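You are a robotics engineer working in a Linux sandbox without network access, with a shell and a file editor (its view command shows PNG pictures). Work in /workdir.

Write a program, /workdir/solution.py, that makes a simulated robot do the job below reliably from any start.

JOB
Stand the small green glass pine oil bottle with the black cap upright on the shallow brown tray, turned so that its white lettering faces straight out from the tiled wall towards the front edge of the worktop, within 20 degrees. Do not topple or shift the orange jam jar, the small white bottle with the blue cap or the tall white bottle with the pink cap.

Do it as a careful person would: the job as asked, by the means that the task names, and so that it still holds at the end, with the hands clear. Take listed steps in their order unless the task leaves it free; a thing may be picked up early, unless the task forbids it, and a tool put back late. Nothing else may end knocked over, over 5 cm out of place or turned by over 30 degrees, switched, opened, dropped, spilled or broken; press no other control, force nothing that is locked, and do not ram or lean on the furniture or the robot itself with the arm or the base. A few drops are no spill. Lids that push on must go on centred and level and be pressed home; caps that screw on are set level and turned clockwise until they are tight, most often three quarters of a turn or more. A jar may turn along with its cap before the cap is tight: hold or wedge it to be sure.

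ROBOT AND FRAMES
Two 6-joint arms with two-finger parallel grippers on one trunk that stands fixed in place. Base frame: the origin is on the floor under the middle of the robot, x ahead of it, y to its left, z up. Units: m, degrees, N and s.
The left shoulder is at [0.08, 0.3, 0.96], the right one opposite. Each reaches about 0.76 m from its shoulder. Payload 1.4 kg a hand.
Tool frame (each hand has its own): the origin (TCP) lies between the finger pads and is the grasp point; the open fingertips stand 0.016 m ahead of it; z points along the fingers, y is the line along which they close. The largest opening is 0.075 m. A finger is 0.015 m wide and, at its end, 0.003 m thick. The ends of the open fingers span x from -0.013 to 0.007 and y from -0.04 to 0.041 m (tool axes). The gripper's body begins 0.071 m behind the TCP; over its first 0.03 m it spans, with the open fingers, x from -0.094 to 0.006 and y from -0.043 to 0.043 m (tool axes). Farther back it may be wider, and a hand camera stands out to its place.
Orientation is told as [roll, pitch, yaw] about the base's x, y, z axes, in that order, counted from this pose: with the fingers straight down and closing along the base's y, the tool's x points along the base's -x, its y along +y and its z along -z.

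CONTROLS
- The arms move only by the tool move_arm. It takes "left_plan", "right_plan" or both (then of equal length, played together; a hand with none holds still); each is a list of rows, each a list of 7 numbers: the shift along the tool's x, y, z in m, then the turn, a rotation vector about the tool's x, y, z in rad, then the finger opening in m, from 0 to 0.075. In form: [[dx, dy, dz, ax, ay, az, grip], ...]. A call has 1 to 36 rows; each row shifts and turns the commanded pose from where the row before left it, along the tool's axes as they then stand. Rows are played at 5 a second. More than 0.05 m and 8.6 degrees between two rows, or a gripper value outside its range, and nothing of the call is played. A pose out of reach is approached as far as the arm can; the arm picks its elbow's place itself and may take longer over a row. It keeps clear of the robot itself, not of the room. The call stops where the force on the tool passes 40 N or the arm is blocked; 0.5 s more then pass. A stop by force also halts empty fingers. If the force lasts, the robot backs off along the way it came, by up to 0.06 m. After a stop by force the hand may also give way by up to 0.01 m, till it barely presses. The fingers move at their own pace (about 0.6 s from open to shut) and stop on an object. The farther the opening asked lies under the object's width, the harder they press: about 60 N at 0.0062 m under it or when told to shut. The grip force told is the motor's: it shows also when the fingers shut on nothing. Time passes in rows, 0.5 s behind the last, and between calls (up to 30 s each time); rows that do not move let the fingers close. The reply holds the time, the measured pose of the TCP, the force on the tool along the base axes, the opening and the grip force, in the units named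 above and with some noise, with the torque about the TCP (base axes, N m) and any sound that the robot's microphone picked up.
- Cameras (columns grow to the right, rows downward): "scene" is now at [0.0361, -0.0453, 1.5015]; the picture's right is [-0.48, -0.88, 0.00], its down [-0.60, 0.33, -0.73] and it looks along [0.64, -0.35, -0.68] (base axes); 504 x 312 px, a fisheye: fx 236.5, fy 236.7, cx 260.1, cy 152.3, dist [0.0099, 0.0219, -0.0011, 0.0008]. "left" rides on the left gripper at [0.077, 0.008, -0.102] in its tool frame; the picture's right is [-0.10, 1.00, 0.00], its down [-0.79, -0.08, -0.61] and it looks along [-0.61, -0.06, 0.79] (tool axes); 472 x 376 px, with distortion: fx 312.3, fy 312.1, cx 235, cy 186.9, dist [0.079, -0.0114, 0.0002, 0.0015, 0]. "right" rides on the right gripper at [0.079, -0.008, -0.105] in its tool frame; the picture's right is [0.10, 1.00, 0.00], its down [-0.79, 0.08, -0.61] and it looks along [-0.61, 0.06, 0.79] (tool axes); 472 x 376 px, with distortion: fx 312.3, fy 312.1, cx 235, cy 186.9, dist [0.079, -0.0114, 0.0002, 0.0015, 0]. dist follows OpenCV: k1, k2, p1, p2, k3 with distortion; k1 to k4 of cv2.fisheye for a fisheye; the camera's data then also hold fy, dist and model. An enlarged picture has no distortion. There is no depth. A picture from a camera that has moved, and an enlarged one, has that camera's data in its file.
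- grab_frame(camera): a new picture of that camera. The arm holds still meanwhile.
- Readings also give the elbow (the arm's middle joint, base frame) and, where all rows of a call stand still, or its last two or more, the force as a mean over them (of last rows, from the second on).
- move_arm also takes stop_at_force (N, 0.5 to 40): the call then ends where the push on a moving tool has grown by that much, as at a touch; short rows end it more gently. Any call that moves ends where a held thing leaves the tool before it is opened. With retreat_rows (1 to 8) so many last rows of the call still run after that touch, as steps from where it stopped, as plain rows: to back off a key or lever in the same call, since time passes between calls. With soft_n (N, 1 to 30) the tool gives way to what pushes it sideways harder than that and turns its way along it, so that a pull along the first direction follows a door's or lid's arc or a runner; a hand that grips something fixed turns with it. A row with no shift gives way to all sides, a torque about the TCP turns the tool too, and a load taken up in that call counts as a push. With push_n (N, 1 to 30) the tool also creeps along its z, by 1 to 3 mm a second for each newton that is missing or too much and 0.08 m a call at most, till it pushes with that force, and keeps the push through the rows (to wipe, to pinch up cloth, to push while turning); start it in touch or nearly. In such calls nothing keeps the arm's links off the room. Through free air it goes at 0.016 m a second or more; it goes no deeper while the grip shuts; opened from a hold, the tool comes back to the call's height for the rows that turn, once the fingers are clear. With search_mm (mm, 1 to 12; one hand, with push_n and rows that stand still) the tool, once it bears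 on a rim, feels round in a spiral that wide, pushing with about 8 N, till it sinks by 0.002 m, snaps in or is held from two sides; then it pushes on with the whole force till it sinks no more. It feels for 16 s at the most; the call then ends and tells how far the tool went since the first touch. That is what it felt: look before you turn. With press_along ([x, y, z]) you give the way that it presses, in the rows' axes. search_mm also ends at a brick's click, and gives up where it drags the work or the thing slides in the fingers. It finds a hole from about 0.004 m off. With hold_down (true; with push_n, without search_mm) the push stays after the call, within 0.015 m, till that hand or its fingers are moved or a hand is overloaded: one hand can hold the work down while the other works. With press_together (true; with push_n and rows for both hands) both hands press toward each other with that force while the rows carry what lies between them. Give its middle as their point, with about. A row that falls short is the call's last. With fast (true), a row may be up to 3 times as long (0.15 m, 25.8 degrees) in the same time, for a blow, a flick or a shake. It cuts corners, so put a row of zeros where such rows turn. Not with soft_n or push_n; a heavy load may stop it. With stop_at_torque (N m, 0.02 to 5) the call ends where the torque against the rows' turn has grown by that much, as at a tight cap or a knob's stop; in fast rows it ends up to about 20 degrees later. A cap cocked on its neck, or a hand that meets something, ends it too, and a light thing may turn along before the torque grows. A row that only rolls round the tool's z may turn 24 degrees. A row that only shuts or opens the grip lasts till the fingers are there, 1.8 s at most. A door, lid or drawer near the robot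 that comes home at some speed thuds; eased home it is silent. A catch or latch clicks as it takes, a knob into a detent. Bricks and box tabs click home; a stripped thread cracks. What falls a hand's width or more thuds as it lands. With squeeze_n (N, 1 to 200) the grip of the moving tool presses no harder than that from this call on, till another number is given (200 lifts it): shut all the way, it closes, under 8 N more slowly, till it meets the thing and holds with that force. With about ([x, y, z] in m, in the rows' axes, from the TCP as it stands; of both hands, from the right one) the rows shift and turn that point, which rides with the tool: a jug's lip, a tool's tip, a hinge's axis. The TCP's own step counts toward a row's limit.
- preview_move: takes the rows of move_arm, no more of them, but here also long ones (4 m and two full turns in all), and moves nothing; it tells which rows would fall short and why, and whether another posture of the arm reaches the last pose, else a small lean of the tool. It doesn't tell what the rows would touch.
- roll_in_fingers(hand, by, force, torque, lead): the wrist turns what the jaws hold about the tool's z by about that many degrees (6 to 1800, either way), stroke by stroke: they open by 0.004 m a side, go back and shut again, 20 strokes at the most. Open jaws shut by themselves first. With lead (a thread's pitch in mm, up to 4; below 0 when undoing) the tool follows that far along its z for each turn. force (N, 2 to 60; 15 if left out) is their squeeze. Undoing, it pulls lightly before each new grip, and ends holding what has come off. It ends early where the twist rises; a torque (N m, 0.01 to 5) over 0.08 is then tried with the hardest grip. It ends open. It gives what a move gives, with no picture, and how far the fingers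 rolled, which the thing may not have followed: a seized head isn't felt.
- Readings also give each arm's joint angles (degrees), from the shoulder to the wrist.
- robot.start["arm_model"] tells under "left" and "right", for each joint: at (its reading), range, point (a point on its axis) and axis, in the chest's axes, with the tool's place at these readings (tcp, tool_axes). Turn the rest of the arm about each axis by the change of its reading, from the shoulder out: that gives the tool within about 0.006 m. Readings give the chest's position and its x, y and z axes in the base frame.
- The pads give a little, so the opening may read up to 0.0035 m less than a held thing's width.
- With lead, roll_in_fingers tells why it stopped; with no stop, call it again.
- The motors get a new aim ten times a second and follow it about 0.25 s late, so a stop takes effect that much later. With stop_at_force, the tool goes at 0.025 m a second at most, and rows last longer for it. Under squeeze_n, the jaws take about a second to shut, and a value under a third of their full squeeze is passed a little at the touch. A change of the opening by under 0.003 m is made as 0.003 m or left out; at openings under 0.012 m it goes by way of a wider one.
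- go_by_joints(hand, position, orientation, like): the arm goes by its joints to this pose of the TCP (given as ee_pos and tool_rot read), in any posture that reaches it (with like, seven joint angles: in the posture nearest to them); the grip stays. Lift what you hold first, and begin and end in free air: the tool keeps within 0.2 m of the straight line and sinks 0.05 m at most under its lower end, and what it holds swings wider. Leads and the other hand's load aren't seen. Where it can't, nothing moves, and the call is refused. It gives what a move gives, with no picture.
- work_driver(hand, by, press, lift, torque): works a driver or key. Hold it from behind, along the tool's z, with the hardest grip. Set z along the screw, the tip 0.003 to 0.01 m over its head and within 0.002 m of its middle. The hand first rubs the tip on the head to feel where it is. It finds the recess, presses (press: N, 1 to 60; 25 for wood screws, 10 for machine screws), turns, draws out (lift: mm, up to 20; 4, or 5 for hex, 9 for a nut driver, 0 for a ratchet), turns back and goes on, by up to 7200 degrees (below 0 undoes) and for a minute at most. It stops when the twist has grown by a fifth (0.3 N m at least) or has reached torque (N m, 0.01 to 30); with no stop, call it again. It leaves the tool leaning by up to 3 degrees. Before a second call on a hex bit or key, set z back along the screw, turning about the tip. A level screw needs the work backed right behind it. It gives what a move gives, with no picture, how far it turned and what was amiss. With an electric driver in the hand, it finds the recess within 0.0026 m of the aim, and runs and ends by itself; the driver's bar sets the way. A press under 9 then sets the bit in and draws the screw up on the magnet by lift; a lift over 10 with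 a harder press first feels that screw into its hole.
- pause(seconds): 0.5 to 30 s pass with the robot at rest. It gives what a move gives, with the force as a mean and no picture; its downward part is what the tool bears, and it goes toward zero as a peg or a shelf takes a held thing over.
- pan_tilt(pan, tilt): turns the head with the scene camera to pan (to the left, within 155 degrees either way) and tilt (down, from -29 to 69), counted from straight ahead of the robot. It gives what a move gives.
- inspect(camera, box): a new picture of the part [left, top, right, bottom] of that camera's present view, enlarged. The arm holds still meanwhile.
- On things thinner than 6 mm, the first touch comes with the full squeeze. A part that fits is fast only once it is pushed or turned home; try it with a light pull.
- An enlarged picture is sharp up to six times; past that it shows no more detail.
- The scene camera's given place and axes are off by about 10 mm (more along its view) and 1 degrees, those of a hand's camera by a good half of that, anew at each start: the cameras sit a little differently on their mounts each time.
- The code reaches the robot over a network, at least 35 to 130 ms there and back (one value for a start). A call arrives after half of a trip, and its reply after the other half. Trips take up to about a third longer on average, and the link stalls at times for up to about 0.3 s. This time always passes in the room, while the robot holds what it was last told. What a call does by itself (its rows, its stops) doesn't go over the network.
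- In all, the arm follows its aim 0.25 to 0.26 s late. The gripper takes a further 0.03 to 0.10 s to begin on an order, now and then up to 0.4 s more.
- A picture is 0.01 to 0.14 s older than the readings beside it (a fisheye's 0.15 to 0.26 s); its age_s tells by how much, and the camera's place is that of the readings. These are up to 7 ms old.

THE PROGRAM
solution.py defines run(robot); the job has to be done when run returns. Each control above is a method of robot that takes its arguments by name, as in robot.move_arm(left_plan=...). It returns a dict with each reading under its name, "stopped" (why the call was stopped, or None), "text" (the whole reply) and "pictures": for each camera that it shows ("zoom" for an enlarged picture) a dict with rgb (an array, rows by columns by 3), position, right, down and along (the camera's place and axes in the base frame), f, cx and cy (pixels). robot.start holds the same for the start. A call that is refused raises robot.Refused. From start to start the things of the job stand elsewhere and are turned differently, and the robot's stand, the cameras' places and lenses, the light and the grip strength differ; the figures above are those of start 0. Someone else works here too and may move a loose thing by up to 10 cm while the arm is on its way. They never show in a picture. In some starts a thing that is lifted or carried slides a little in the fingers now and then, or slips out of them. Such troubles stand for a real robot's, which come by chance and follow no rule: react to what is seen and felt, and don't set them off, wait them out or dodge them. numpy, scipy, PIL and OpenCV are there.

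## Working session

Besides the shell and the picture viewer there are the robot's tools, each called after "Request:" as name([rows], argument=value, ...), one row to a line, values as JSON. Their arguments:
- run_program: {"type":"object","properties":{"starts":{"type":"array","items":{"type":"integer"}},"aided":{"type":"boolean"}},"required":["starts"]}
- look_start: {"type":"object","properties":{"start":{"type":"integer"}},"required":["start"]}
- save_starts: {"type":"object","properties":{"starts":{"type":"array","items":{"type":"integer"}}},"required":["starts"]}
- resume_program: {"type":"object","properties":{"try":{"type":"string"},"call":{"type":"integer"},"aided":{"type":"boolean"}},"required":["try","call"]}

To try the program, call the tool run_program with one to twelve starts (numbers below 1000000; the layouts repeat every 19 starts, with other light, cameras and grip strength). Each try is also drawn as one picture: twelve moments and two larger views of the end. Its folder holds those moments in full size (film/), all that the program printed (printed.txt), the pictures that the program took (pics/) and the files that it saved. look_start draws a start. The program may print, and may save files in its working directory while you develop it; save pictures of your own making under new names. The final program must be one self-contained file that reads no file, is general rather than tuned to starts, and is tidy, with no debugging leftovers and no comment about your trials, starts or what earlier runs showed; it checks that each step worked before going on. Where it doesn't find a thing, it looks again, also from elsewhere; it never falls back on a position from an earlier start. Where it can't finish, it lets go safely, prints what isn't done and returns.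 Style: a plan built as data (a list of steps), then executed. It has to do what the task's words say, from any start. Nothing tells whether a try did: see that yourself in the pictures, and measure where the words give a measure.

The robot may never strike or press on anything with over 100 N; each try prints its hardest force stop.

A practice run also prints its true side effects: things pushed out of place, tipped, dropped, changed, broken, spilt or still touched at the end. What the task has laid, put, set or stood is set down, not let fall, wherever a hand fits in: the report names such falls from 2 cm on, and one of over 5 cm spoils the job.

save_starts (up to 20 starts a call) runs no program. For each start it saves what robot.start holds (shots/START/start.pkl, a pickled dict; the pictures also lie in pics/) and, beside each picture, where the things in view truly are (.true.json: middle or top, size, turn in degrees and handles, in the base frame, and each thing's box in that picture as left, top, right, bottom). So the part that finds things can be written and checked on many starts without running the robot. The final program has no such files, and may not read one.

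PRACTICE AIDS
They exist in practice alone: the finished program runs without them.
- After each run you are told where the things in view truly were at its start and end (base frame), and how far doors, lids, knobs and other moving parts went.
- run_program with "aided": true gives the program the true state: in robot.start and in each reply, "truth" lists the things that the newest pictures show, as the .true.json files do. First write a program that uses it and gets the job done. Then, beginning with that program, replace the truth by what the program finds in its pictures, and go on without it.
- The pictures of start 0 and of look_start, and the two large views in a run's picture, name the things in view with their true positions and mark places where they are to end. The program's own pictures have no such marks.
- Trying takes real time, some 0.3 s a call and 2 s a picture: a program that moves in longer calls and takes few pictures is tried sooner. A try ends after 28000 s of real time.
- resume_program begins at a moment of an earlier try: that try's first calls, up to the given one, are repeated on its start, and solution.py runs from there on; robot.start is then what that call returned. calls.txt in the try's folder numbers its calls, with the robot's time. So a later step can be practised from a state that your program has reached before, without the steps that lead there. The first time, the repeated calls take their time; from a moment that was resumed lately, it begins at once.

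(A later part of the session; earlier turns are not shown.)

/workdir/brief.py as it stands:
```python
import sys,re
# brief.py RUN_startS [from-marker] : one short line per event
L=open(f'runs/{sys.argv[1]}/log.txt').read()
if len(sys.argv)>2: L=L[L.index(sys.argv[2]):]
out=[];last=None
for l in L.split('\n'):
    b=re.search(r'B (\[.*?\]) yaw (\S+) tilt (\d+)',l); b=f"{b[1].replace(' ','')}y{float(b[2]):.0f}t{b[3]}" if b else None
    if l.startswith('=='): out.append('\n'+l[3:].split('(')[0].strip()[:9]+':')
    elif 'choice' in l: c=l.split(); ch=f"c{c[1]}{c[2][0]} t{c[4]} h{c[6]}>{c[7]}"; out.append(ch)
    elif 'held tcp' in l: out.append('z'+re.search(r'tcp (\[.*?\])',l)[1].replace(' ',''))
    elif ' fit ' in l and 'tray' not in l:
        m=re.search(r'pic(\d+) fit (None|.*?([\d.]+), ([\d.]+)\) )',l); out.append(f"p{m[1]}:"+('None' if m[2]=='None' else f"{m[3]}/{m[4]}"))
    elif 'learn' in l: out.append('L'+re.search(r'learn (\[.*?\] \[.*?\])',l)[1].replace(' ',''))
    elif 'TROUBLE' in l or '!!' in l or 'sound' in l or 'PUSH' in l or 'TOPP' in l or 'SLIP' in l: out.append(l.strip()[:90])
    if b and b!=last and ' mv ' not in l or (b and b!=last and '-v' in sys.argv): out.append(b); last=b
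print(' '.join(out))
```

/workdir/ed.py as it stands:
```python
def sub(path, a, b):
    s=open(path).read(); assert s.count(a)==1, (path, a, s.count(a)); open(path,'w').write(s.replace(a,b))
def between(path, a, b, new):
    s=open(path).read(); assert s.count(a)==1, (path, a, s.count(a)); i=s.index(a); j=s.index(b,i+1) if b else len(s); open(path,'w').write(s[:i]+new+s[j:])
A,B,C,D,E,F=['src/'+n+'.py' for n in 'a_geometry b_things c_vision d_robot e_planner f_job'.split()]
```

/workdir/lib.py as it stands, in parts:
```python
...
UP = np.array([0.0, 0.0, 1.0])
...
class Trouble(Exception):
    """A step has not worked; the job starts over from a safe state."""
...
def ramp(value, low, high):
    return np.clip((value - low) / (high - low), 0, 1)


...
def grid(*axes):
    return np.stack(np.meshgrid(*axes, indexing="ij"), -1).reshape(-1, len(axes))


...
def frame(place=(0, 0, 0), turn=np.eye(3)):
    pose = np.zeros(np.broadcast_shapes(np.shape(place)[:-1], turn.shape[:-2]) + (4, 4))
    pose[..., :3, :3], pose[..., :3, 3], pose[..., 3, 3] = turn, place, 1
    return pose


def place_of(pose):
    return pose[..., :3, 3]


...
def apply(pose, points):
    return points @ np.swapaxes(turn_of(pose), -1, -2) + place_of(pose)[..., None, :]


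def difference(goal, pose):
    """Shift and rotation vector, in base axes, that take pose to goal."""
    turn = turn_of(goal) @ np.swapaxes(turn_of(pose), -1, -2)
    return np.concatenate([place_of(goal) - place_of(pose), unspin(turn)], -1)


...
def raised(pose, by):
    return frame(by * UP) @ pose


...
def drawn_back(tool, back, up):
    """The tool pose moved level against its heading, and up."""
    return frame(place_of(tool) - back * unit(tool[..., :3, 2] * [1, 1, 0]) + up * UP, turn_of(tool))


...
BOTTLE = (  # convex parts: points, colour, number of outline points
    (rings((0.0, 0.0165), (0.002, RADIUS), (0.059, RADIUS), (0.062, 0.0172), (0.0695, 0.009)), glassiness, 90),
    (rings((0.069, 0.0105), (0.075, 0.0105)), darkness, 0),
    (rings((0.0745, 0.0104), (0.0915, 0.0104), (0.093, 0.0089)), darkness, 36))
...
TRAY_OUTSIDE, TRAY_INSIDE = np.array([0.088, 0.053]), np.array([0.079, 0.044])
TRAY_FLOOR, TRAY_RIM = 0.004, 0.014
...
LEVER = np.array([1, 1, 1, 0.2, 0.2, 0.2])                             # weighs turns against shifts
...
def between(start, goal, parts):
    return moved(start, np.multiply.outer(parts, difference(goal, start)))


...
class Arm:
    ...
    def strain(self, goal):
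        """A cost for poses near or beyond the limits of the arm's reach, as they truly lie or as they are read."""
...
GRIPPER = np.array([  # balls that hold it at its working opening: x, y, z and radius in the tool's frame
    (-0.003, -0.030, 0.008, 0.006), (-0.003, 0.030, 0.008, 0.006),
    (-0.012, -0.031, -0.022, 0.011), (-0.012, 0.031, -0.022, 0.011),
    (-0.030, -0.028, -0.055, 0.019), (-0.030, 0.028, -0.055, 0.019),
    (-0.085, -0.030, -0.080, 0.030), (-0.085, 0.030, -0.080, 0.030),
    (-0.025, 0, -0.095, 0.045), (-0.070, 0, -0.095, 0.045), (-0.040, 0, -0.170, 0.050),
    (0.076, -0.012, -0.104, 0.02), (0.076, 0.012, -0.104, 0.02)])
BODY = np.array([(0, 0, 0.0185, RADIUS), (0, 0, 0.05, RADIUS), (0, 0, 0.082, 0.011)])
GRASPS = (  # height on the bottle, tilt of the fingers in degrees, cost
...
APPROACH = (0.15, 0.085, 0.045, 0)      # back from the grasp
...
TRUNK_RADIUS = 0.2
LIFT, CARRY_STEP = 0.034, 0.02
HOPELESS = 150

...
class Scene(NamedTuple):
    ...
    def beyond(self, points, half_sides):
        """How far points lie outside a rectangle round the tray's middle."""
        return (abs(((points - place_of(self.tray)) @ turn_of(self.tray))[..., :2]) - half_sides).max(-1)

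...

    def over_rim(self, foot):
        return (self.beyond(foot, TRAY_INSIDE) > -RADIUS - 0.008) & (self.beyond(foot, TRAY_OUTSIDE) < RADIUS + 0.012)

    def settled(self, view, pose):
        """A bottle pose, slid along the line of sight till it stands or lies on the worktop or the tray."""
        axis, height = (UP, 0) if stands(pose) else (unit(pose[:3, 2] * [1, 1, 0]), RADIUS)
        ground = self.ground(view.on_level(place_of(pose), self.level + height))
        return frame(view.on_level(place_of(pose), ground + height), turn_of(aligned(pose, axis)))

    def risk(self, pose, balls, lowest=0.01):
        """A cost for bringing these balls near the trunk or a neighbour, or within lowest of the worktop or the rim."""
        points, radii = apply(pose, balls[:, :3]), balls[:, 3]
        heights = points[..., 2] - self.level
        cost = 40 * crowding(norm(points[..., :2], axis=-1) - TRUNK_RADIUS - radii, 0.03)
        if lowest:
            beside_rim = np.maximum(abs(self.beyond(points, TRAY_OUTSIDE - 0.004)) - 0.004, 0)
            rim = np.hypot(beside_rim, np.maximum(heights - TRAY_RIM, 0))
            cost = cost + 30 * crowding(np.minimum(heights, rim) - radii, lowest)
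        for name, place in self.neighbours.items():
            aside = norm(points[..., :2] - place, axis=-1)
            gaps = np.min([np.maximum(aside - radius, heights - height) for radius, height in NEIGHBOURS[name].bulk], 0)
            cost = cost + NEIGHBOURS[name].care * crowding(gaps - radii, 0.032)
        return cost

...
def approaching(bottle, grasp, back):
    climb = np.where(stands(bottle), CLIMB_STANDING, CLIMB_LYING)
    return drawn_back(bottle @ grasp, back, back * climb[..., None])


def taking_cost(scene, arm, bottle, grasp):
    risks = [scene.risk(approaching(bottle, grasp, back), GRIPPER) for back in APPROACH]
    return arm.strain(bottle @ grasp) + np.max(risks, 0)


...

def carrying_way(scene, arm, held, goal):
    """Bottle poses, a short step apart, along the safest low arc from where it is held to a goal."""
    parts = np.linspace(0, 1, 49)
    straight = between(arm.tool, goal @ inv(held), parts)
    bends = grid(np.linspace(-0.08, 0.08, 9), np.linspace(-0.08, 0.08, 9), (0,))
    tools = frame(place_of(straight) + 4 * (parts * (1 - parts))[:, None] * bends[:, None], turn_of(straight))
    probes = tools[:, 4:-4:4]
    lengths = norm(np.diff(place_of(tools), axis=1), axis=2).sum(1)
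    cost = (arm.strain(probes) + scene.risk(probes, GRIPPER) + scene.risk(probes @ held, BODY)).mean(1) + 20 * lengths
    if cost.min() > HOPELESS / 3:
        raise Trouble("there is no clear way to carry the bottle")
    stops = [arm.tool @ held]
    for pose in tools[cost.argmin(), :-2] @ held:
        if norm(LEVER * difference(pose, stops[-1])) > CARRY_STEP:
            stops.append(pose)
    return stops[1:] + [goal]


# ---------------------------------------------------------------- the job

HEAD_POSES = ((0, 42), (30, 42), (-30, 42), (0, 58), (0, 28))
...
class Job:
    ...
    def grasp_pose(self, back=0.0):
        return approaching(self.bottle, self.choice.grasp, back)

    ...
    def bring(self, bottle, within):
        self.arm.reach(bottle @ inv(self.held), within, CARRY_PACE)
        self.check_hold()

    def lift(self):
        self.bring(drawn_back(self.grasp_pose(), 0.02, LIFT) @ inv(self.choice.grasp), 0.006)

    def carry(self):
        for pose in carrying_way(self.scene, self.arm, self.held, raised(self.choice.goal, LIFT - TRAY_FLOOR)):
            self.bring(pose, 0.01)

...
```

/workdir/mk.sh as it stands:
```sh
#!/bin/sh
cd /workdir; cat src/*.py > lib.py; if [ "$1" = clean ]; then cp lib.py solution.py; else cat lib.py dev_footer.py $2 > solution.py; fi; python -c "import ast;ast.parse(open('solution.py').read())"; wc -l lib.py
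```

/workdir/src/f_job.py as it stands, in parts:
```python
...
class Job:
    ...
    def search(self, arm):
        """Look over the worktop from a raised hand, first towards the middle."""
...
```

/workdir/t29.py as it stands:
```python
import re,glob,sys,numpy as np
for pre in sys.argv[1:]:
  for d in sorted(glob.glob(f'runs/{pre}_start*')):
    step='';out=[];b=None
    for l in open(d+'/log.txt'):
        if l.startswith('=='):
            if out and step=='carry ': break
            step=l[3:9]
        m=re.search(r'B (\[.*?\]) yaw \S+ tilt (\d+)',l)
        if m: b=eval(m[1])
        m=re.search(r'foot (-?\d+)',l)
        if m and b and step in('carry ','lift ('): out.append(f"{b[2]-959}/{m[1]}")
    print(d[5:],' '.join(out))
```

```bash
cd /workdir && python - <<'E'
from ed import *
sub(E,"LIFT, CARRY_STEP = 0.034, 0.02\n","CARRY_LOW, CARRY_HIGH, CARRY_STEP = 0.015, 0.031, 0.02\n")
sub(E,'''    def over_rim(self, foot):
''','''    def beside_rim(self, points):
        return np.maximum(abs(self.beyond(points, TRAY_OUTSIDE - 0.004)) - 0.004, 0)

    def over_rim(self, foot):
''')
sub(E,'''            beside_rim = np.maximum(abs(self.beyond(points, TRAY_OUTSIDE - 0.004)) - 0.004, 0)
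            rim = np.hypot(beside_rim, np.maximum(heights - TRAY_RIM, 0))
''','''            rim = np.hypot(self.beside_rim(points), np.maximum(heights - TRAY_RIM, 0))
''')
sub(E,'''    def risk(self, pose, balls, lowest=0.01):
''','''    def carried(self, bottle):
        """A bottle pose at the height for carrying: low, so that it can't fall far, but higher aslant or by the rim."""
        points = apply(bottle, BOTTLE[0][0][::4])
        need = np.maximum(ramp(self.beside_rim(points).min(-1), 0.036, 0.012), ramp(bottle[..., 2, 2], 1, 0.9))
        return raised(bottle, self.level + CARRY_LOW + (CARRY_HIGH - CARRY_LOW) * need - points[..., 2].min(-1))

    def risk(self, pose, balls, lowest=0.01):
''')
sub(A,"return frame(by * UP) @ pose","return frame(np.multiply.outer(by, UP)) @ pose")
between(E,"def carrying_way(",None,'''def carrying_way(scene, arm, held, goal):
    """Bottle poses, a short step apart, along the safest arc from where it is held to above a goal."""
    parts = np.linspace(0, 1, 49)
    straight = between(arm.tool, goal @ inv(held), parts) @ held
    bends = grid(np.linspace(-0.08, 0.08, 9), np.linspace(-0.08, 0.08, 9), (0,))
    ways = scene.carried(frame(4 * (parts * (1 - parts))[:, None] * bends[:, None]) @ straight)
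    probes = ways[:, 4:-4:4]
    tools = probes @ inv(held)
    lengths = norm(np.diff(place_of(ways), axis=1), axis=2).sum(1)
    cost = (arm.strain(tools) + scene.risk(tools, GRIPPER) + scene.risk(probes, BODY)).mean(1) + 20 * lengths
    if cost.min() > HOPELESS / 3:
        raise Trouble("there is no clear way to carry the bottle")
    way, stops = ways[cost.argmin()], [arm.tool @ held]
    for pose in way[:-2]:
        if norm(LEVER * difference(pose, stops[-1])) > CARRY_STEP:
            stops.append(pose)
    return stops[1:] + [way[-1]]


''')
sub(F,"self.bring(drawn_back(self.grasp_pose(), 0.02, LIFT) @ inv(self.choice.grasp), 0.006)","self.bring(self.scene.carried(self.bottle), 0.005)")
sub(F,"raised(self.choice.goal, LIFT - TRAY_FLOOR)):\n            self.bring(pose, 0.01)","self.choice.goal):\n            self.bring(pose, 0.007)")
sub(E,'''    risks = [scene.risk(approaching(bottle, grasp, back), GRIPPER) for back in APPROACH]
    return arm.strain(bottle @ grasp) + np.max(risks, 0)
''','''    risks = [scene.risk(approaching(bottle, grasp, back), GRIPPER) for back in APPROACH]
    return arm.strain(bottle @ grasp) + np.max(risks, 0) + HOPELESS * scene.catches_rim(bottle @ grasp)
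''')
sub(E,'''    def settled(self, view, pose):
''','''    def catches_rim(self, tool):
        points = apply(tool, FINGER_SWEEP)
        return ((self.beside_rim(points) < 0.004) & (points[..., 2] < self.level + TRAY_RIM + 0.002)).any(-1)

    def settled(self, view, pose):
''')
sub(E,"BODY = np.array(","FINGER_SWEEP = grid((-0.013, 0.007), (-0.032, -0.025, -0.018, 0.018, 0.025, 0.032), (0.016,))   # the tips as they close\nBODY = np.array(")
E
./mk.sh; grep -n "LIFT" src/*.py x_*.py; awk 'length>120' lib.py
```

```text
1221 lib.py
```

```bash
cd /workdir && sed -n '/== close in (0.085,) #69/,$p' runs/030_start120/log.txt | cut -c1-150 | grep -v '^   neighbour' | head -60
```

```text
== close in (0.085,) #69
   choice 40.8 left tilt 45.0 head -16.0 40.0 goal [498, 70, 916] [0.0, 0.0, 1.0] 40.0 elbow 83.3 1.1
   #70 t127.9 mv [468, 70, 998] err [1, -1, -3] [0.2, 0.3, 0.4] sag [-0.0, -0.1, -0.1, 0.3, -0.1, -0.2] w 0.0583  q [30, 13, 96, 29, 100, 11] aim [469
   pic21 fit ([594, 37, 932], 'axis', [-0.96, 0.29, -0.04], 'dir', -16.5, 0.49, 0.0) 0.2 
   learn [-13, 1, 2] [0.6, 2.1, 0.8] left ([-8, 2, 1], [0.3, 2.0, 0.3]) dq [0.9, 0.1, -0.0, -1.1, 1.8, 0.3] [-3, -11, 10] q 0.49
== line up (0.045,) #71
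   choice 41.5 left tilt 45.0 head -16.0 40.0 goal [498, 70, 916] [0.0, 0.0, 1.0] 40.0 elbow 83.5 1.1
   #72 t131.4 mv [499, 64, 972] err [-2, 2, -1] [0.1, 0.4, -0.1] sag [0.1, 0.3, -0.6, -0.0, 0.1, -0.2] w 0.0583  q [28, 20, 92, 24, 97, 8] aim [509, 8
   pic22 fit ([588, 38, 935], 'axis', [-0.97, 0.25, -0.03], 'dir', -24.5, 0.46, 0.0) 0.2 
   learn [-7, 0, 0] [0.4, 1.5, -1.8] left ([-5, 0, 0], [0.2, 1.4, -1.6]) dq [1.2, 0.1, 0.2, -1.4, 2.0, 0.2] [-3, -9, 13] q 0.46
== bring the fingers round the bottle () #73
   choice 41.3 left tilt 45.0 head -16.0 40.0 goal [498, 70, 916] [0.0, 0.0, 1.0] 40.0 elbow 84.0 1.1
   #74 t136.0 mv [543, 49, 941] err [1, -1, 2] [-0.2, -0.4, -0.0] sag [0.1, 0.4, -0.6, 0.3, 0.1, -0.2] w 0.0583  q [27, 31, 84, 21, 97, 8] aim [553, 6
   pic23 fit ([584, 35, 934], 'axis', [-0.95, 0.31, 0.04], 'dir', 159.0, 0.68, 0.0) 0.2 
   learn [-3, 3, 1] [-0.6, -2.0, 2.0] left ([-2, 2, 1], [-0.5, -1.7, 1.8]) dq [1.3, 0.0, 0.4, -2.0, 2.2, 0.4] [-5, -9, 12] q 0.68
== grip () #75
   pic24 fit ([581, 38, 935], 'axis', [-0.96, 0.28, -0.0], 'dir', -15.0, 0.54, 0.0) 0.3 
   held tcp [-1, 0, 40] turn [0.3, 1.0, 0.3] foot 0 w 0.038
== lift () #78
   #79 t146.1 mv [521, 57, 961] err [-4, 4, -13] [1.2, 2.1, 0.1] sag [0.3, -0.5, -1.1, -0.8, 0.2, -0.1] w 0.038  q [27, 27, 84, 26, 97, 8] aim [534, 7
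   #80 t147.8 mv [524, 54, 971] err [-1, 1, -3] [0.4, 0.7, -0.1] sag [0.3, -0.8, -1.0, -1.4, 0.3, -0.0] w 0.0381  q [27, 27, 84, 26, 97, 8] aim [540, 
   pic25 fit ([560, 45, 965], 'axis', [-0.96, 0.28, 0.01], 'dir', 152.5, 0.57, 0.0) 0.3 
   held tcp [-1, 2, 37] turn [0.3, 1.0, 0.3] foot 30 w 0.0381
== see that nothing has moved () #81
   pic27 tray fit [479, -34, 932]
   TROUBLE the tray has moved
== recover () #84
   #85 t151.4 mv [524, 54, 972] err [0, 0, -1] [-0.1, -0.2, 0.0] sag [0.3, -0.7, -1.3, -1.0, 0.2, 0.0] w 0.0381  q [27, 27, 84, 26, 97, 8] aim [538, 6
   #86 t153.5 mv [525, 73, 975] err [1, -1, 3] [-0.1, -0.1, -0.2] sag [0.3, -0.8, -0.6, -1.4, 0.4, 0.1] w 0.0381  q [25, 25, 86, 25, 95, 6] aim [538, 
   #87 t155.1 mv [525, 72, 969] err [0, -1, -2] [0.0, -0.2, -0.0] sag [0.1, -0.7, -1.1, -0.7, 0.2, 0.1] w 0.0381  q [25, 25, 88, 23, 95, 6] aim [538, 
   #88 t156.8 mv [525, 72, 967] err [0, 0, 2] [-0.0, -0.1, 0.0] sag [0.1, -0.6, -0.9, -1.0, 0.2, 0.1] w 0.0381  q [25, 25, 88, 23, 95, 6] aim [538, 89
   #89 t158.4 mv [525, 72, 964] err [0, 0, 1] [-0.0, -0.1, 0.0] sag [0.2, -0.4, -1.0, -1.0, 0.3, 0.1] w 0.038  q [25, 25, 89, 22, 95, 6] aim [538, 89,
   #90 t160.1 mv [524, 73, 961] err [-1, 0, 1] [-0.1, 0.0, -0.1] sag [0.2, -0.2, -1.1, -1.1, 0.4, 0.2] w 0.0377  q [25, 25, 90, 21, 95, 6] aim [538, 8
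   #91 t161.7 mv [524, 72, 958] err [0, 0, 1] [-0.0, -0.1, 0.0] sag [0.2, -0.1, -1.2, -1.1, 0.4, 0.2] w 0.0378  q [25, 25, 90, 20, 95, 6] aim [538, 89
   #92 t163.4 mv [524, 72, 954] err [0, 0, 0] [-0.1, -0.2, 0.0] sag [0.1, 0.1, -1.4, -0.8, 0.3, 0.2] w 0.0377  q [25, 25, 91, 19, 95, 6] aim [539, 89,
   #93 t165.1 mv [524, 73, 951] err [0, 0, 1] [0.0, 0.1, -0.0] sag [0.2, 0.0, -1.1, -1.1, 0.4, 0.2] w 0.0377  q [25, 25, 92, 19, 95, 6] aim [539, 89, 
   #94 t166.7 mv [524, 72, 947] err [0, 0, 0] [-0.1, -0.2, 0.1] sag [0.1, 0.2, -1.5, -0.7, 0.2, 0.1] w 0.0377  q [25, 25, 93, 17, 95, 6] aim [539, 89,
   #95 t168.4 mv [524, 72, 944] err [0, 0, 1] [-0.0, -0.0, -0.0] sag [0.1, 0.3, -1.4, -0.8, 0.2, 0.1] w 0.0377  q [25, 25, 93, 17, 95, 6] aim [539, 89
   #96 t170.0 mv [525, 72, 943] err [1, 0, 4] [-0.2, -0.2, -0.1] sag [0.2, 0.4, -1.0, -1.1, 0.5, 0.2] w 0.0377  q [25, 25, 93, 16, 95, 6] aim [539, 89
   #97 t171.7 mv [526, 71, 943] err [1, -1, 4] [-0.2, -0.4, 0.0] sag [0.2, 0.5, -0.5, -1.3, 0.4, 0.1] w 0.0377  q [25, 25, 93, 16, 95, 6] aim [539, 89
   #99 t175.8 mv [477, 87, 979] err [5, -1, 0] [-0.8, -1.0, 0.1] sag [0.5, 0.3, -0.9, 0.6, 0.7, 0.1] w 0.0578  q [26, 12, 105, 16, 96, 7] aim [481, 10
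   #100 t178.7 mv [474, 88, 1146] err [-3, 1, 0] [0.4, -0.1, 0.2] sag [0.2, 1.0, -1.8, 0.8, 0.2, 0.1] w 0.0578  q [26, 15, 61, 56, 96, 7] aim [481, 10
   #101 t182.5 mv [312, 295, 1097] err [8, 4, -49] [0.1, -19.4, -0.7] sag [0.6, 0.6, -0.6, 0.3, 0.3, 0.5] w 0.0578  q [-1, -7, 85, 83, 91, -2] aim [31
   #102 t184.8 mv [303, 289, 1025] err [0, -2, -14] [-0.2, -2.7, -0.4] sag [0.3, -0.1, -0.7, 0.1, 0.4, 0.4] w 0.0578  q [0, 2, 93, 82, 90, 0] aim [305
== survey () #102
   pic29 tray fit [481, -20, 915]
   pic30 fit None 0.1 
   pic30 fit ([583, 72, 916], 'axis', [-0.95, 0.31, -0.0], 'dir', -19.1, 0.69, 0.0) 0.1 
   pic31 fit None 0.1 
   pic31 fit ([583, 72, 916], 'axis', [-0.95, 0.31, -0.0], 'dir', -22.2, 0.68, 0.0) 0.1 
   pic32 fit None 0.1 
   pic32 fit None 0.1 
   pic33 fit None 0.1 
   pic33 fit None 0.1 
   tray [481, -20, 915] 73.3 facing 180.5 {'jam ': [714, -147], 'pink': [584, -255], 'pile': [627, 235]} bottle [567, 70, 934] ['the bottle is not upr
== choose a hand () #117
   choice 41.8 left tilt 45.0 head -18.1 -90.0 goal [484, 104, 915] [0.0, 0.0, 1.0] -90.0 elbow 93.3 1.2
== check the hand camera () #117
   mount [-4, 0, 2]
== sight the tray () #117
```

```bash
cd /workdir && python - <<'E'
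import re,glob,collections
W=collections.defaultdict(list)
for d in sorted(glob.glob('runs/0*_start*')):
    try: L=open(d+'/log.txt').read().split('\n')
    except: continue
    step=''
    for l in L:
        if l.startswith('=='): step=l[3:7]
        m=re.search(r'held tcp.* w (\S+)',l)
        if m: W[step].append((float(m[1]),d[5:]))
for k,v in W.items():
    v.sort(); print(k,len(v),v[:3],v[len(v)//2],v[-8:])
E
```

```text
grip 143 [(0.0351, '019_start5'), (0.0351, '020_start5'), (0.0351, '021_start4')] (0.0354, '026_start4') [(0.0363, '024_start8'), (0.0363, '024_start8'), (0.0364, '023_start2'), (0.0366, '023_start0'), (0.0366, '023_start6'), (0.038, '030_start120'), (0.038, '030_start120'), (0.0381, '030_start120')]
lift 162 [(0.0351, '019_start5'), (0.0351, '020_start5'), (0.0351, '020_start5')] (0.0354, '020_start1') [(0.0363, '024_start8'), (0.0363, '024_start8'), (0.0364, '023_start2'), (0.0366, '023_start0'), (0.0366, '023_start6'), (0.0374, '030_start120'), (0.038, '030_start120'), (0.0381, '030_start120')]
carr 993 [(0.0198, '026_start6'), (0.0199, '026_start8'), (0.02, '026_start5')] (0.0355, '030_start116') [(0.0366, '023_start6'), (0.0366, '023_start6'), (0.0366, '023_start6'), (0.0366, '023_start6'), (0.0374, '030_start120'), (0.0374, '030_start120'), (0.0375, '030_start120'), (0.0375, '030_start120')]
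lowe 88 [(0.0351, '019_start5'), (0.0351, '026_start4'), (0.0351, '030_start119')] (0.0354, '027_start5') [(0.0362, '010_start1'), (0.0362, '017_start13'), (0.0363, '024_start6'), (0.0363, '024_start8'), (0.0363, '024_start8'), (0.0364, '023_start2'), (0.0366, '023_start0'), (0.0366, '023_start6')]
```

Request:
run_program(starts=[120,3,23,103,107,13], aided=true)

```text
start 120: the program ran to its end; ended at 137 s after 77 calls; force stops 0; side effects: none; picture: runs/032_start120/film.png
truly, at the start (base frame, m): pine oil bottle middle [0.68, 0.15, 0.959], turned -40.0 degrees; finds tray middle [0.52, -0.04, 0.921], turned -90.0 degrees; ink remover bottle middle [0.54, -0.1, 0.968], turned -90.0 degrees; preserve jar middle [0.708, -0.127, 0.966], turned -159.0 degrees; silk wash bottle middle [0.581, -0.239, 1.005], turned 126.0 degrees; scouring sponge middle [0.628, 0.249, 0.987]; sponge middle [0.625, 0.24, 0.928]; room light switch middle [0.245, -0.79, 1.174], turned to 10.0 degrees (shut -10.0, open 10.0); dish cloth middle [0.641, 0.249, 0.953], its own corners [[0.64, 0.297, 0.946], [0.634, 0.291, 0.947], [0.569, 0.276, 0.941], [0.585, 0.281, 0.95]], 38% lying open; lid middle [0.68, 0.15, 0.997], turned -40.0 degrees; second filling valve middle [0.408, -0.672, 1.368], turned to -0.0 degrees (shut 0.0, open 90.0)
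truly, at the end (base frame, m): pine oil bottle middle [0.528, -0.021, 0.963], turned -91.0 degrees; finds tray middle [0.52, -0.04, 0.921], turned -90.0 degrees; ink remover bottle middle [0.54, -0.1, 0.968], turned -90.0 degrees; preserve jar middle [0.708, -0.127, 0.966], turned -159.0 degrees; silk wash bottle middle [0.581, -0.239, 1.005], turned 126.0 degrees; scouring sponge middle [0.628, 0.249, 0.987]; sponge middle [0.625, 0.24, 0.928]; dish cloth middle [0.641, 0.249, 0.953], its own corners [[0.64, 0.297, 0.946], [0.634, 0.291, 0.947], [0.569, 0.276, 0.941], [0.585, 0.281, 0.95]], 38% lying open; lid middle [0.528, -0.021, 1.001], turned -91.0 degrees; second filling valve middle [0.408, -0.672, 1.368], turned to -0.0 degrees (shut 0.0, open 90.0)
truly, parts that move: room light switch turns from -10 (shut) to 10 (open) degrees: 10 at the start, 10 to 10 on the way, 10 at the end; second filling valve turns from 0 (shut) to 90 (open) degrees: -0 at the start, -0 to -0 on the way, -0 at the end; tap spout turns from -37 (shut) to 20 (open) degrees: -37 at the start, -37 to -37 on the way, -37 at the end; cold tap turns from 0 (shut) to 90 (open) degrees: 0 at the start, 0 to 0 on the way, 0 at the end; hot tap turns from 0 (shut) to 90 (open) degrees: -0 at the start, -0 to -0 on the way, -0 at the end
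Done: the bottle stands on the tray with its lettering facing out from the wall.

start 3: the program ran to its end; ended at 194 s after 114 calls; force stops 0; side effects: none; picture: runs/032_start3/film.png
truly, at the start (base frame, m): pine oil bottle middle [0.68, 0.15, 0.959], turned -40.0 degrees; finds tray middle [0.52, -0.04, 0.921], turned -90.0 degrees; ink remover bottle middle [0.54, -0.1, 0.968], turned -90.0 degrees; preserve jar middle [0.682, -0.048, 0.966], turned 117.0 degrees; silk wash bottle middle [0.571, -0.24, 1.005], turned 38.0 degrees; scouring sponge middle [0.628, 0.249, 0.987]; sponge middle [0.625, 0.24, 0.928]; dish cloth middle [0.641, 0.249, 0.953], its own corners [[0.64, 0.297, 0.946], [0.634, 0.291, 0.947], [0.569, 0.276, 0.941], [0.585, 0.281, 0.95]], 38% lying open; room light switch middle [0.245, -0.79, 1.174], turned to 10.0 degrees (shut -10.0, open 10.0); lid middle [0.68, 0.15, 0.997], turned -40.0 degrees; second filling valve middle [0.408, -0.672, 1.368], turned to -0.0 degrees (shut 0.0, open 90.0)
truly, at the end (base frame, m): pine oil bottle middle [0.527, -0.02, 0.963], turned -91.0 degrees; finds tray middle [0.52, -0.04, 0.921], turned -90.0 degrees; ink remover bottle middle [0.54, -0.1, 0.968], turned -90.0 degrees; preserve jar middle [0.682, -0.048, 0.966], turned 117.0 degrees; silk wash bottle middle [0.571, -0.24, 1.005], turned 38.0 degrees; scouring sponge middle [0.628, 0.249, 0.987]; sponge middle [0.625, 0.24, 0.928]; dish cloth middle [0.641, 0.249, 0.953], its own corners [[0.64, 0.297, 0.946], [0.634, 0.291, 0.947], [0.569, 0.276, 0.941], [0.585, 0.281, 0.95]], 38% lying open; lid middle [0.527, -0.02, 1.001], turned -91.0 degrees; second filling valve middle [0.408, -0.672, 1.368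], turned to -0.0 degrees (shut 0.0, open 90.0)
truly, parts that move: room light switch turns from -10 (shut) to 10 (open) degrees: 10 at the start, 10 to 10 on the way, 10 at the end; second filling valve turns from 0 (shut) to 90 (open) degrees: -0 at the start, -0 to -0 on the way, -0 at the end; tap spout turns from -37 (shut) to 20 (open) degrees: -37 at the start, -37 to -37 on the way, -37 at the end; cold tap turns from 0 (shut) to 90 (open) degrees: 0 at the start, 0 to 0 on the way, 0 at the end; hot tap turns from 0 (shut) to 90 (open) degrees: -0 at the start, -0 to -0 on the way, -0 at the end
Could not carry the bottle over the tray and turn it: the left arm was stopped: stopped in row 8 (left hand): the held thing left the tool; the commanded pose is now the measured one.
Done: the bottle stands on the tray with its lettering facing out from the wall.

start 23: the program ran to its end; ended at 132 s after 79 calls; force stops 0; side effects: none; picture: runs/032_start23/film.png
truly, at the start (base frame, m): pine oil bottle middle [0.68, 0.15, 0.959], turned -40.0 degrees; finds tray middle [0.52, -0.04, 0.921], turned -90.0 degrees; ink remover bottle middle [0.54, -0.1, 0.968], turned -90.0 degrees; preserve jar middle [0.636, -0.069, 0.966], turned 139.0 degrees; silk wash bottle middle [0.561, -0.288, 1.005], turned 146.0 degrees; scouring sponge middle [0.628, 0.249, 0.987]; sponge middle [0.625, 0.24, 0.928]; dish cloth middle [0.641, 0.249, 0.953], its own corners [[0.64, 0.297, 0.946], [0.634, 0.291, 0.947], [0.569, 0.276, 0.941], [0.585, 0.281, 0.95]], 38% lying open; lid middle [0.68, 0.15, 0.997], turned -40.0 degrees
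truly, at the end (base frame, m): pine oil bottle middle [0.522, -0.018, 0.963], turned -89.0 degrees; finds tray middle [0.52, -0.04, 0.921], turned -90.0 degrees; ink remover bottle middle [0.54, -0.1, 0.968], turned -90.0 degrees; preserve jar middle [0.636, -0.069, 0.966], turned 139.0 degrees; silk wash bottle middle [0.561, -0.288, 1.005], turned 146.0 degrees; scouring sponge middle [0.628, 0.249, 0.987]; sponge middle [0.625, 0.24, 0.928]; dish cloth middle [0.641, 0.249, 0.953], its own corners [[0.64, 0.297, 0.946], [0.634, 0.291, 0.947], [0.569, 0.276, 0.941], [0.585, 0.281, 0.95]], 38% lying open; lid middle [0.522, -0.018, 1.001], turned -89.0 degrees; second filling valve middle [0.408, -0.672, 1.368], turned to -0.0 degrees (shut 0.0, open 90.0)
truly, parts that move: tap spout turns from -37 (shut) to 20 (open) degrees: -37 at the start, -37 to -37 on the way, -37 at the end; cold tap turns from 0 (shut) to 90 (open) degrees: 0 at the start, 0 to 0 on the way, 0 at the end; hot tap turns from 0 (shut) to 90 (open) degrees: -0 at the start, -0 to -0 on the way, -0 at the end; second filling valve turns from 0 (shut) to 90 (open) degrees: -0 at the start, -0 to -0 on the way, -0 at the end
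Done: the bottle stands on the tray with its lettering facing out from the wall.

start 103: the program ran to its end; ended at 127 s after 79 calls; force stops 0; side effects: none; picture: runs/032_start103/film.png
truly, at the start (base frame, m): pine oil bottle middle [0.68, 0.15, 0.959], turned -40.0 degrees; finds tray middle [0.52, -0.04, 0.921], turned -90.0 degrees; ink remover bottle middle [0.54, -0.1, 0.968], turned -90.0 degrees; preserve jar middle [0.669, 0.041, 0.966], turned -1.0 degrees; silk wash bottle middle [0.558, -0.221, 1.005], turned 172.0 degrees; scouring sponge middle [0.628, 0.249, 0.987]; sponge middle [0.625, 0.24, 0.928]; dish cloth middle [0.641, 0.249, 0.953], its own corners [[0.64, 0.297, 0.946], [0.634, 0.291, 0.947], [0.569, 0.276, 0.941], [0.585, 0.281, 0.95]], 38% lying open; room light switch middle [0.245, -0.79, 1.174], turned to 10.0 degrees (shut -10.0, open 10.0); lid middle [0.68, 0.15, 0.997], turned -40.0 degrees; second filling valve middle [0.408, -0.672, 1.368], turned to -0.0 degrees (shut 0.0, open 90.0)
truly, at the end (base frame, m): pine oil bottle middle [0.522, -0.027, 0.963], turned -91.0 degrees; finds tray middle [0.52, -0.04, 0.921], turned -90.0 degrees; ink remover bottle middle [0.54, -0.1, 0.968], turned -90.0 degrees; preserve jar middle [0.669, 0.041, 0.966], turned -1.0 degrees; silk wash bottle middle [0.558, -0.221, 1.005], turned 172.0 degrees; scouring sponge middle [0.628, 0.249, 0.987]; sponge middle [0.625, 0.24, 0.928]; dish cloth middle [0.641, 0.249, 0.953], its own corners [[0.64, 0.297, 0.946], [0.634, 0.291, 0.947], [0.569, 0.276, 0.941], [0.585, 0.281, 0.95]], 38% lying open; lid middle [0.522, -0.027, 1.001], turned -91.0 degrees; second filling valve middle [0.408, -0.672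, 1.368], turned to -0.0 degrees (shut 0.0, open 90.0)
truly, parts that move: room light switch turns from -10 (shut) to 10 (open) degrees: 10 at the start, 10 to 10 on the way, 10 at the end; second filling valve turns from 0 (shut) to 90 (open) degrees: -0 at the start, -0 to -0 on the way, -0 at the end; tap spout turns from -37 (shut) to 20 (open) degrees: -37 at the start, -37 to -37 on the way, -37 at the end; cold tap turns from 0 (shut) to 90 (open) degrees: 0 at the start, 0 to 0 on the way, 0 at the end; hot tap turns from 0 (shut) to 90 (open) degrees: -0 at the start, -0 to -0 on the way, -0 at the end
Done: the bottle stands on the tray with its lettering facing out from the wall.

start 107: the program ran to its end; ended at 132 s after 76 calls; force stops 0; side effects: none; picture: runs/032_start107/film.png
truly, at the start (base frame, m): pine oil bottle middle [0.68, 0.15, 0.959], turned -40.0 degrees; finds tray middle [0.52, -0.04, 0.921], turned -90.0 degrees; ink remover bottle middle [0.54, -0.1, 0.968], turned -90.0 degrees; preserve jar middle [0.689, 0.027, 0.966], turned 3.0 degrees; silk wash bottle middle [0.587, -0.263, 1.005], turned -121.0 degrees; scouring sponge middle [0.628, 0.249, 0.987]; sponge middle [0.625, 0.24, 0.928]; dish cloth middle [0.641, 0.249, 0.953], its own corners [[0.64, 0.297, 0.946], [0.634, 0.291, 0.947], [0.569, 0.276, 0.941], [0.585, 0.281, 0.95]], 38% lying open; room light switch middle [0.245, -0.79, 1.174], turned to 10.0 degrees (shut -10.0, open 10.0); lid middle [0.68, 0.15, 0.997], turned -40.0 degrees; second filling valve middle [0.408, -0.672, 1.368], turned to -0.0 degrees (shut 0.0, open 90.0)
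truly, at the end (base frame, m): pine oil bottle middle [0.523, -0.019, 0.963], turned -89.0 degrees; finds tray middle [0.52, -0.04, 0.921], turned -90.0 degrees; ink remover bottle middle [0.54, -0.1, 0.968], turned -90.0 degrees; preserve jar middle [0.689, 0.027, 0.966], turned 3.0 degrees; silk wash bottle middle [0.587, -0.263, 1.005], turned -121.0 degrees; scouring sponge middle [0.628, 0.249, 0.987]; sponge middle [0.625, 0.24, 0.928]; dish cloth middle [0.641, 0.249, 0.953], its own corners [[0.64, 0.297, 0.946], [0.634, 0.291, 0.947], [0.569, 0.276, 0.941], [0.585, 0.281, 0.95]], 38% lying open; room light switch middle [0.245, -0.79, 1.174], turned to 10.0 degrees (shut -10.0, open 10.0); lid middle [0.523, -0.019, 1.001], turned -89.0 degrees; second filling valve middle [0.408, -0.672, 1.368], turned to -0.0 degrees (shut 0.0, open 90.0)
truly, parts that move: room light switch turns from -10 (shut) to 10 (open) degrees: 10 at the start, 10 to 10 on the way, 10 at the end; second filling valve turns from 0 (shut) to 90 (open) degrees: -0 at the start, -0 to -0 on the way, -0 at the end; tap spout turns from -37 (shut) to 20 (open) degrees: -37 at the start, -37 to -37 on the way, -37 at the end; cold tap turns from 0 (shut) to 90 (open) degrees: 0 at the start, 0 to 0 on the way, 0 at the end; hot tap turns from 0 (shut) to 90 (open) degrees: -0 at the start, -0 to -0 on the way, -0 at the end
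Done: the bottle stands on the tray with its lettering facing out from the wall.

start 13: the program ran to its end; ended at 132 s after 77 calls; force stops 0; side effects: none; picture: runs/032_start13/film.png
truly, at the start (base frame, m): pine oil bottle middle [0.68, 0.15, 0.959], turned -40.0 degrees; finds tray middle [0.52, -0.04, 0.921], turned -90.0 degrees; ink remover bottle middle [0.54, -0.1, 0.968], turned -90.0 degrees; preserve jar middle [0.731, -0.124, 0.966], turned -177.0 degrees; silk wash bottle middle [0.587, -0.324, 1.005], turned -38.0 degrees; scouring sponge middle [0.628, 0.249, 0.987]; sponge middle [0.625, 0.24, 0.928]; dish cloth middle [0.641, 0.249, 0.953], its own corners [[0.64, 0.297, 0.946], [0.634, 0.291, 0.947], [0.569, 0.276, 0.941], [0.585, 0.281, 0.95]], 38% lying open; room light switch middle [0.245, -0.79, 1.174], turned to 10.0 degrees (shut -10.0, open 10.0); lid middle [0.68, 0.15, 0.997], turned -40.0 degrees; second filling valve middle [0.408, -0.672, 1.368], turned to -0.0 degrees (shut 0.0, open 90.0)
truly, at the end (base frame, m): pine oil bottle middle [0.531, -0.023, 0.963], turned -88.0 degrees; finds tray middle [0.52, -0.04, 0.921], turned -90.0 degrees; ink remover bottle middle [0.54, -0.1, 0.968], turned -90.0 degrees; preserve jar middle [0.731, -0.124, 0.966], turned -177.0 degrees; silk wash bottle middle [0.587, -0.324, 1.005], turned -38.0 degrees; scouring sponge middle [0.628, 0.249, 0.987]; sponge middle [0.625, 0.24, 0.928]; dish cloth middle [0.641, 0.249, 0.953], its own corners [[0.64, 0.297, 0.946], [0.634, 0.291, 0.947], [0.569, 0.276, 0.941], [0.585, 0.281, 0.95]], 38% lying open; room light switch middle [0.245, -0.79, 1.174], turned to 10.0 degrees (shut -10.0, open 10.0);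 lid middle [0.531, -0.023, 1.001], turned -88.0 degrees; second filling valve middle [0.408, -0.672, 1.368], turned to -0.0 degrees (shut 0.0, open 90.0)
truly, parts that move: room light switch turns from -10 (shut) to 10 (open) degrees: 10 at the start, 10 to 10 on the way, 10 at the end; second filling valve turns from 0 (shut) to 90 (open) degrees: -0 at the start, -0 to -0 on the way, -0 at the end; tap spout turns from -37 (shut) to 20 (open) degrees: -37 at the start, -37 to -37 on the way, -37 at the end; cold tap turns from 0 (shut) to 90 (open) degrees: 0 at the start, 0 to 0 on the way, 0 at the end; hot tap turns from 0 (shut) to 90 (open) degrees: -0 at the start, -0 to -0 on the way, -0 at the end
Done: the bottle stands on the tray with its lettering facing out from the wall.
```

```bash
cd /workdir && python t29.py 032; python brief.py 032_start3 '== grip' | head -8 | cut -c1-900; grep -n -B6 -A14 'left the tool' runs/032_start3/log.txt | cut -c1-210 | head -40; sed -n '/== lift/,/== see/p' runs/032_start103/log.txt | cut -c1-220
```

```text
032_start103 18/20 13/14 16/17 15/16 15/16 14/16 17/18 21/22 29/30 31/32 29/30 32/28 32/30 23/20 19/17
032_start107 14/16 15/16 14/16 12/15 15/18 25/29 27/31 26/31 26/27 24/26 25/27 20/22 17/19 13/14
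032_start120 18/19 16/17 13/14 9/10 16/17 27/29 32/33 31/33 28/26 29/27 31/28 24/22 22/20 20/18
032_start13 3/5 12/15 13/16 14/16 20/23 29/32 29/32 28/31 28/27 29/28 27/26 22/22 17/16 21/20
032_start23 12/13 9/11 13/14 16/17 19/21 29/30 30/32 30/31 28/26 31/29 29/27 24/22 23/20 16/12
032_start3 16/18 9/12

grip: p9:0.59/0.72 [680,150,959]y-40t0 z[-2,1,47] 
lift: p10:0.57/0.73 [681,150,975]y-40t0 z[-1,1,47] 
see that : 
carry the: p13:0.53/0.75 [668,141,968]y-42t0 z[-1,0,47] !! stopped in row 8 (left hand): the held thing left the tool; the commanded pose is now t TROUBLE the left arm was stopped: stopped in row 8 (left hand): the held thing left the to 
recover: 
survey: p16:0.6/0.86 [669,122,959]y-48t0 p16:0.51/0.0 
choose a : c2.0l t58.0 h-2.7>-45.5 
52-   neighbour 98 False
53-== carry the bottle over the tray and turn it () #30
54-   #31 t56.6 mv [676, 133, 972] err [0, 1, -9] [0.4, 1.0, -0.1] sag [-0.0, -1.1, -0.0, -1.4, 0.3, 0.2] w 0.0353 B [669, 141, 963] yaw -42.0 tilt 1 T [520, -40] q [18, 44, 64, 13, 107, 15] aim [678, 139, 989]
55-   #32 t58.4 mv [676, 133, 977] err [0, 1, -4] [-0.0, 0.1, 0.2] sag [0.1, -1.1, -0.7, -0.9, 0.2, 0.1] w 0.0353 B [668, 141, 968] yaw -42.0 tilt 0 T [520, -40] q [18, 43, 65, 12, 107, 15] aim [679, 140, 1001]
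56-   pic13 fit ([671, 132, 930], 'axis', [0.0, 0.0, 1.0], 'dir', -133.1, 0.53, 0.75) 0.6 B [668, 141, 968] yaw -42.0 tilt 0 T [520, -40]
57-   held tcp [-1, 0, 47] turn [0.1, 0.0, -0.3] foot 12 w 0.0353
58:   !! stopped in row 8 (left hand): the held thing left the tool; the commanded pose is now the measured one []
59-   #34 t61.4 mv [664, 115, 998] err [8, 2, 17] [-0.7, -2.3, 0.7] sag [0.0, 0.0, 0.0, 0.0, 0.0, 0.0] w 0.0208 B [664, 123, 959] yaw -48.0 tilt 0 T [520, -40] q [20, 39, 69, 9, 107, 14] aim [664, 124, 994] rea
60:   TROUBLE the left arm was stopped: stopped in row 8 (left hand): the held thing left the tool; the commanded pose is now the measured one
61-== recover () #34
62-   #35 t63.0 mv [665, 115, 997] err [2, 0, 4] [-0.2, -0.6, 0.1] sag [0.1, 0.1, 0.1, 0.5, -0.0, 0.0] w 0.0208 B [666, 123, 959] yaw -48.0 tilt 1 T [520, -40] q [20, 39, 70, 8, 107, 14] aim [664, 124, 987] rea
63-   #36 t64.6 mv [667, 114, 997] err [2, -1, 4] [-0.3, -0.8, 0.0] sag [0.1, 0.2, 0.3, 1.1, -0.0, 0.0] w 0.0208 B [668, 122, 959] yaw -48.0 tilt 1 T [520, -40] q [20, 39, 70, 7, 107, 14] aim [663, 124, 983] re
64-   #38 t68.6 mv [604, 115, 1021] err [-3, 1, -10] [0.8, 1.4, -0.2] sag [0.1, -0.0, -0.6, 0.7, 0.1, 0.3] w 0.0577 B [669, 122, 959] yaw -48.0 tilt 0 T [520, -40] q [22, 25, 85, 8, 109, 16] aim [600, 122, 1022
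65-   #39 t71.0 mv [602, 117, 1151] err [-2, 2, 3] [0.1, 0.2, -0.0] sag [0.2, 0.0, 0.2, -0.4, 0.3, 0.3] w 0.0577 B [669, 122, 959] yaw -48.0 tilt 0 T [520, -40] q [22, 31, 47, 41, 109, 15] aim [603, 124, 1144] 
66-   #40 t75.4 mv [318, 305, 1094] err [6, 3, -54] [0.6, -19.7, -0.5] sag [-0.0, 0.4, -0.3, 0.1, -0.3, -0.2] w 0.0577 B [669, 122, 959] yaw -48.0 tilt 0 T [520, -40] q [0, -8, 87, 82, 91, -1] aim [311, 305, 10
67-   #41 t77.6 mv [311, 301, 1027] err [0, -1, -12] [-0.4, -2.9, -0.2] sag [-0.1, -0.1, -0.2, -0.2, 0.0, -0.3] w 0.0577 B [669, 122, 959] yaw -48.0 tilt 0 T [520, -40] q [0, 2, 93, 82, 89, 0] aim [306, 299, 10
68-== survey () #41
69-   pic15 tray fit [521, -43, 918]
70-   pic16 fit ([680, 118, 910], 'axis', [-0.0, 0.01, 1.0], 'dir', -137.7, 0.6, 0.86) 0.2 B [669, 122, 959] yaw -48.0 tilt 0 T [520, -40]
71-   pic16 fit ([661, 114, 930], 'axis', [0.98, 0.21, -0.0], 'dir', -136.3, 0.51, 0.0) 0.1 B [669, 122, 959] yaw -48.0 tilt 0 T [520, -40]
72-   tray [521, -43, 918] 89.2 facing 179.5 {'jam ': [683, -53], 'blue': [539, -103], 'pink': [568, -243], 'pile': [639, 249]} bottle [672, 116, 918] ['the bottle is not on the tray', 'the bottle is not facing
73-== choose a hand () #45
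74-   choice 2.0 left tilt 58.0 head -2.7 -45.5 goal [521, -23, 922] [0.0, 0.0, 1.0] 179.5 elbow 59.2 2.1
== lift () #24
   #25 t47.9 mv [676, 154, 975] err [-4, 1, -11] [0.5, 1.9, -0.1] sag [-0.2, 0.2, -1.6, -0.5, -0.1, -0.1] w 0.0363 B [676, 151, 963] yaw -40.0 tilt 2 T [520, -40] q [16, 48, 56, 21, 99, 4] aim [688, 151, 966] read [682, 
   #26 t49.8 mv [683, 153, 990] err [3, 0, 3] [-0.2, -0.4, 0.0] sag [-0.1, -0.3, -0.2, -1.0, -0.1, -0.1] w 0.0363 B [683, 149, 977] yaw -40.0 tilt 0 T [520, -40] q [15, 49, 54, 21, 99, 4] aim [694, 150, 990] read [689, 1
   pic10 fit ([683, 152, 948], 'axis', [-0.01, 0.0, 1.0], 'dir', -128.5, 0.54, 0.78) 0.9 B [683, 149, 977] yaw -40.0 tilt 0 T [520, -40]
   held tcp [0, -3, 42] turn [0.1, -0.2, -0.6] foot 20 w 0.0363
== see that nothing has moved () #27
```

```bash
cd /workdir && sed -n '/== grip/,/== see that the/p' runs/032_start13/log.txt | cut -c1-190 | head -24
```

```text
== grip () #21
   pic9 fit ([670, 152, 915], 'axis', [-0.0, -0.0, 1.0], 'dir', -124.9, 0.49, 0.72) 0.6 B [680, 152, 959] yaw -39.0 tilt 0 T [520, -40]
   held tcp [1, -1, 37] turn [-0.0, -0.3, -0.6] foot 0 w 0.0355
== lift () #24
   #25 t51.6 mv [667, 151, 961] err [-2, 2, -6] [0.3, 0.8, -0.0] sag [0.0, 0.1, -0.7, -0.3, -0.1, 0.1] w 0.0353 B [674, 153, 959] yaw -39.0 tilt 0 T [520, -40] q [18, 49, 52, 25, 111, 18] ai
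   #26 t53.2 mv [669, 150, 965] err [0, 0, -2] [-0.1, 0.3, -0.2] sag [0.1, 0.1, -0.7, -0.4, 0.2, 0.1] w 0.0353 B [676, 152, 962] yaw -39.0 tilt 0 T [520, -40] q [18, 49, 52, 25, 111, 18] aim
   pic10 fit ([662, 148, 920], 'axis', [0.0, 0.0, 1.0], 'dir', -129.1, 0.6, 0.77) 0.7 B [676, 152, 962] yaw -39.0 tilt 0 T [520, -40]
   held tcp [-3, 2, 45] turn [-0.0, -0.3, -0.6] foot 5 w 0.0353
== see that nothing has moved () #27
   pic12 tray fit [509, -41, 915]
   neighbour 44 [721, -124]
   neighbour 218 [528, -101]
   neighbour 337 [580, -324]
   neighbour 98 False
== carry the bottle over the tray and turn it () #30
   #31 t58.4 mv [655, 136, 965] err [-1, 0, -10] [0.4, 1.1, 0.0] sag [0.0, -0.9, -0.6, -0.7, 0.1, 0.1] w 0.0353 B [662, 139, 962] yaw -41.0 tilt 1 T [520, -40] q [19, 47, 55, 25, 111, 18] ai
   #32 t60.4 mv [656, 137, 975] err [0, 1, 0] [0.1, 0.1, 0.1] sag [0.1, -0.9, -0.6, -0.7, 0.1, 0.1] w 0.0353 B [663, 139, 971] yaw -41.0 tilt 0 T [520, -40] q [19, 46, 55, 24, 111, 18] aim [
   pic13 fit ([650, 136, 930], 'axis', [0.01, 0.0, 1.0], 'dir', -131.2, 0.59, 0.78) 1.0 B [663, 139, 971] yaw -41.0 tilt 0 T [520, -40]
   held tcp [-3, 2, 45] turn [-0.0, -0.3, -0.6] foot 15 w 0.0353
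   #34 t64.1 mv [636, 116, 976] err [-1, -1, 1] [-0.3, -0.1, -0.2] sag [0.1, -0.5, -1.3, -0.4, 0.4, 0.1] w 0.0353 B [643, 120, 972] yaw -44.0 tilt 0 T [520, -40] q [21, 41, 63, 20, 110, 17] 
   pic14 fit ([630, 115, 931], 'axis', [0.0, 0.01, 1.0], 'dir', -134.6, 0.58, 0.8) 0.6 B [643, 120, 972] yaw -44.0 tilt 0 T [520, -40]
   held tcp [-3, 2, 45] turn [-0.0, -0.3, -0.6] foot 16 w 0.0353
   #36 t67.5 mv [621, 97, 976] err [1, -2, 1] [0.1, 0.0, -0.3] sag [-0.0, -0.9, -0.3, -0.9, 0.5, 0.2] w 0.0353 B [628, 100, 973] yaw -48.0 tilt 0 T [520, -40] q [23, 39, 67, 19, 109, 16] aim
   pic15 fit ([615, 96, 931], 'axis', [0.0, 0.0, 1.0], 'dir', -137.8, 0.58, 0.82) 0.6 B [628, 100, 973] yaw -48.0 tilt 0 T [520, -40]
```

```bash
cd /workdir && ./mk.sh dev x_topple.py
```

```text
1221 lib.py
```

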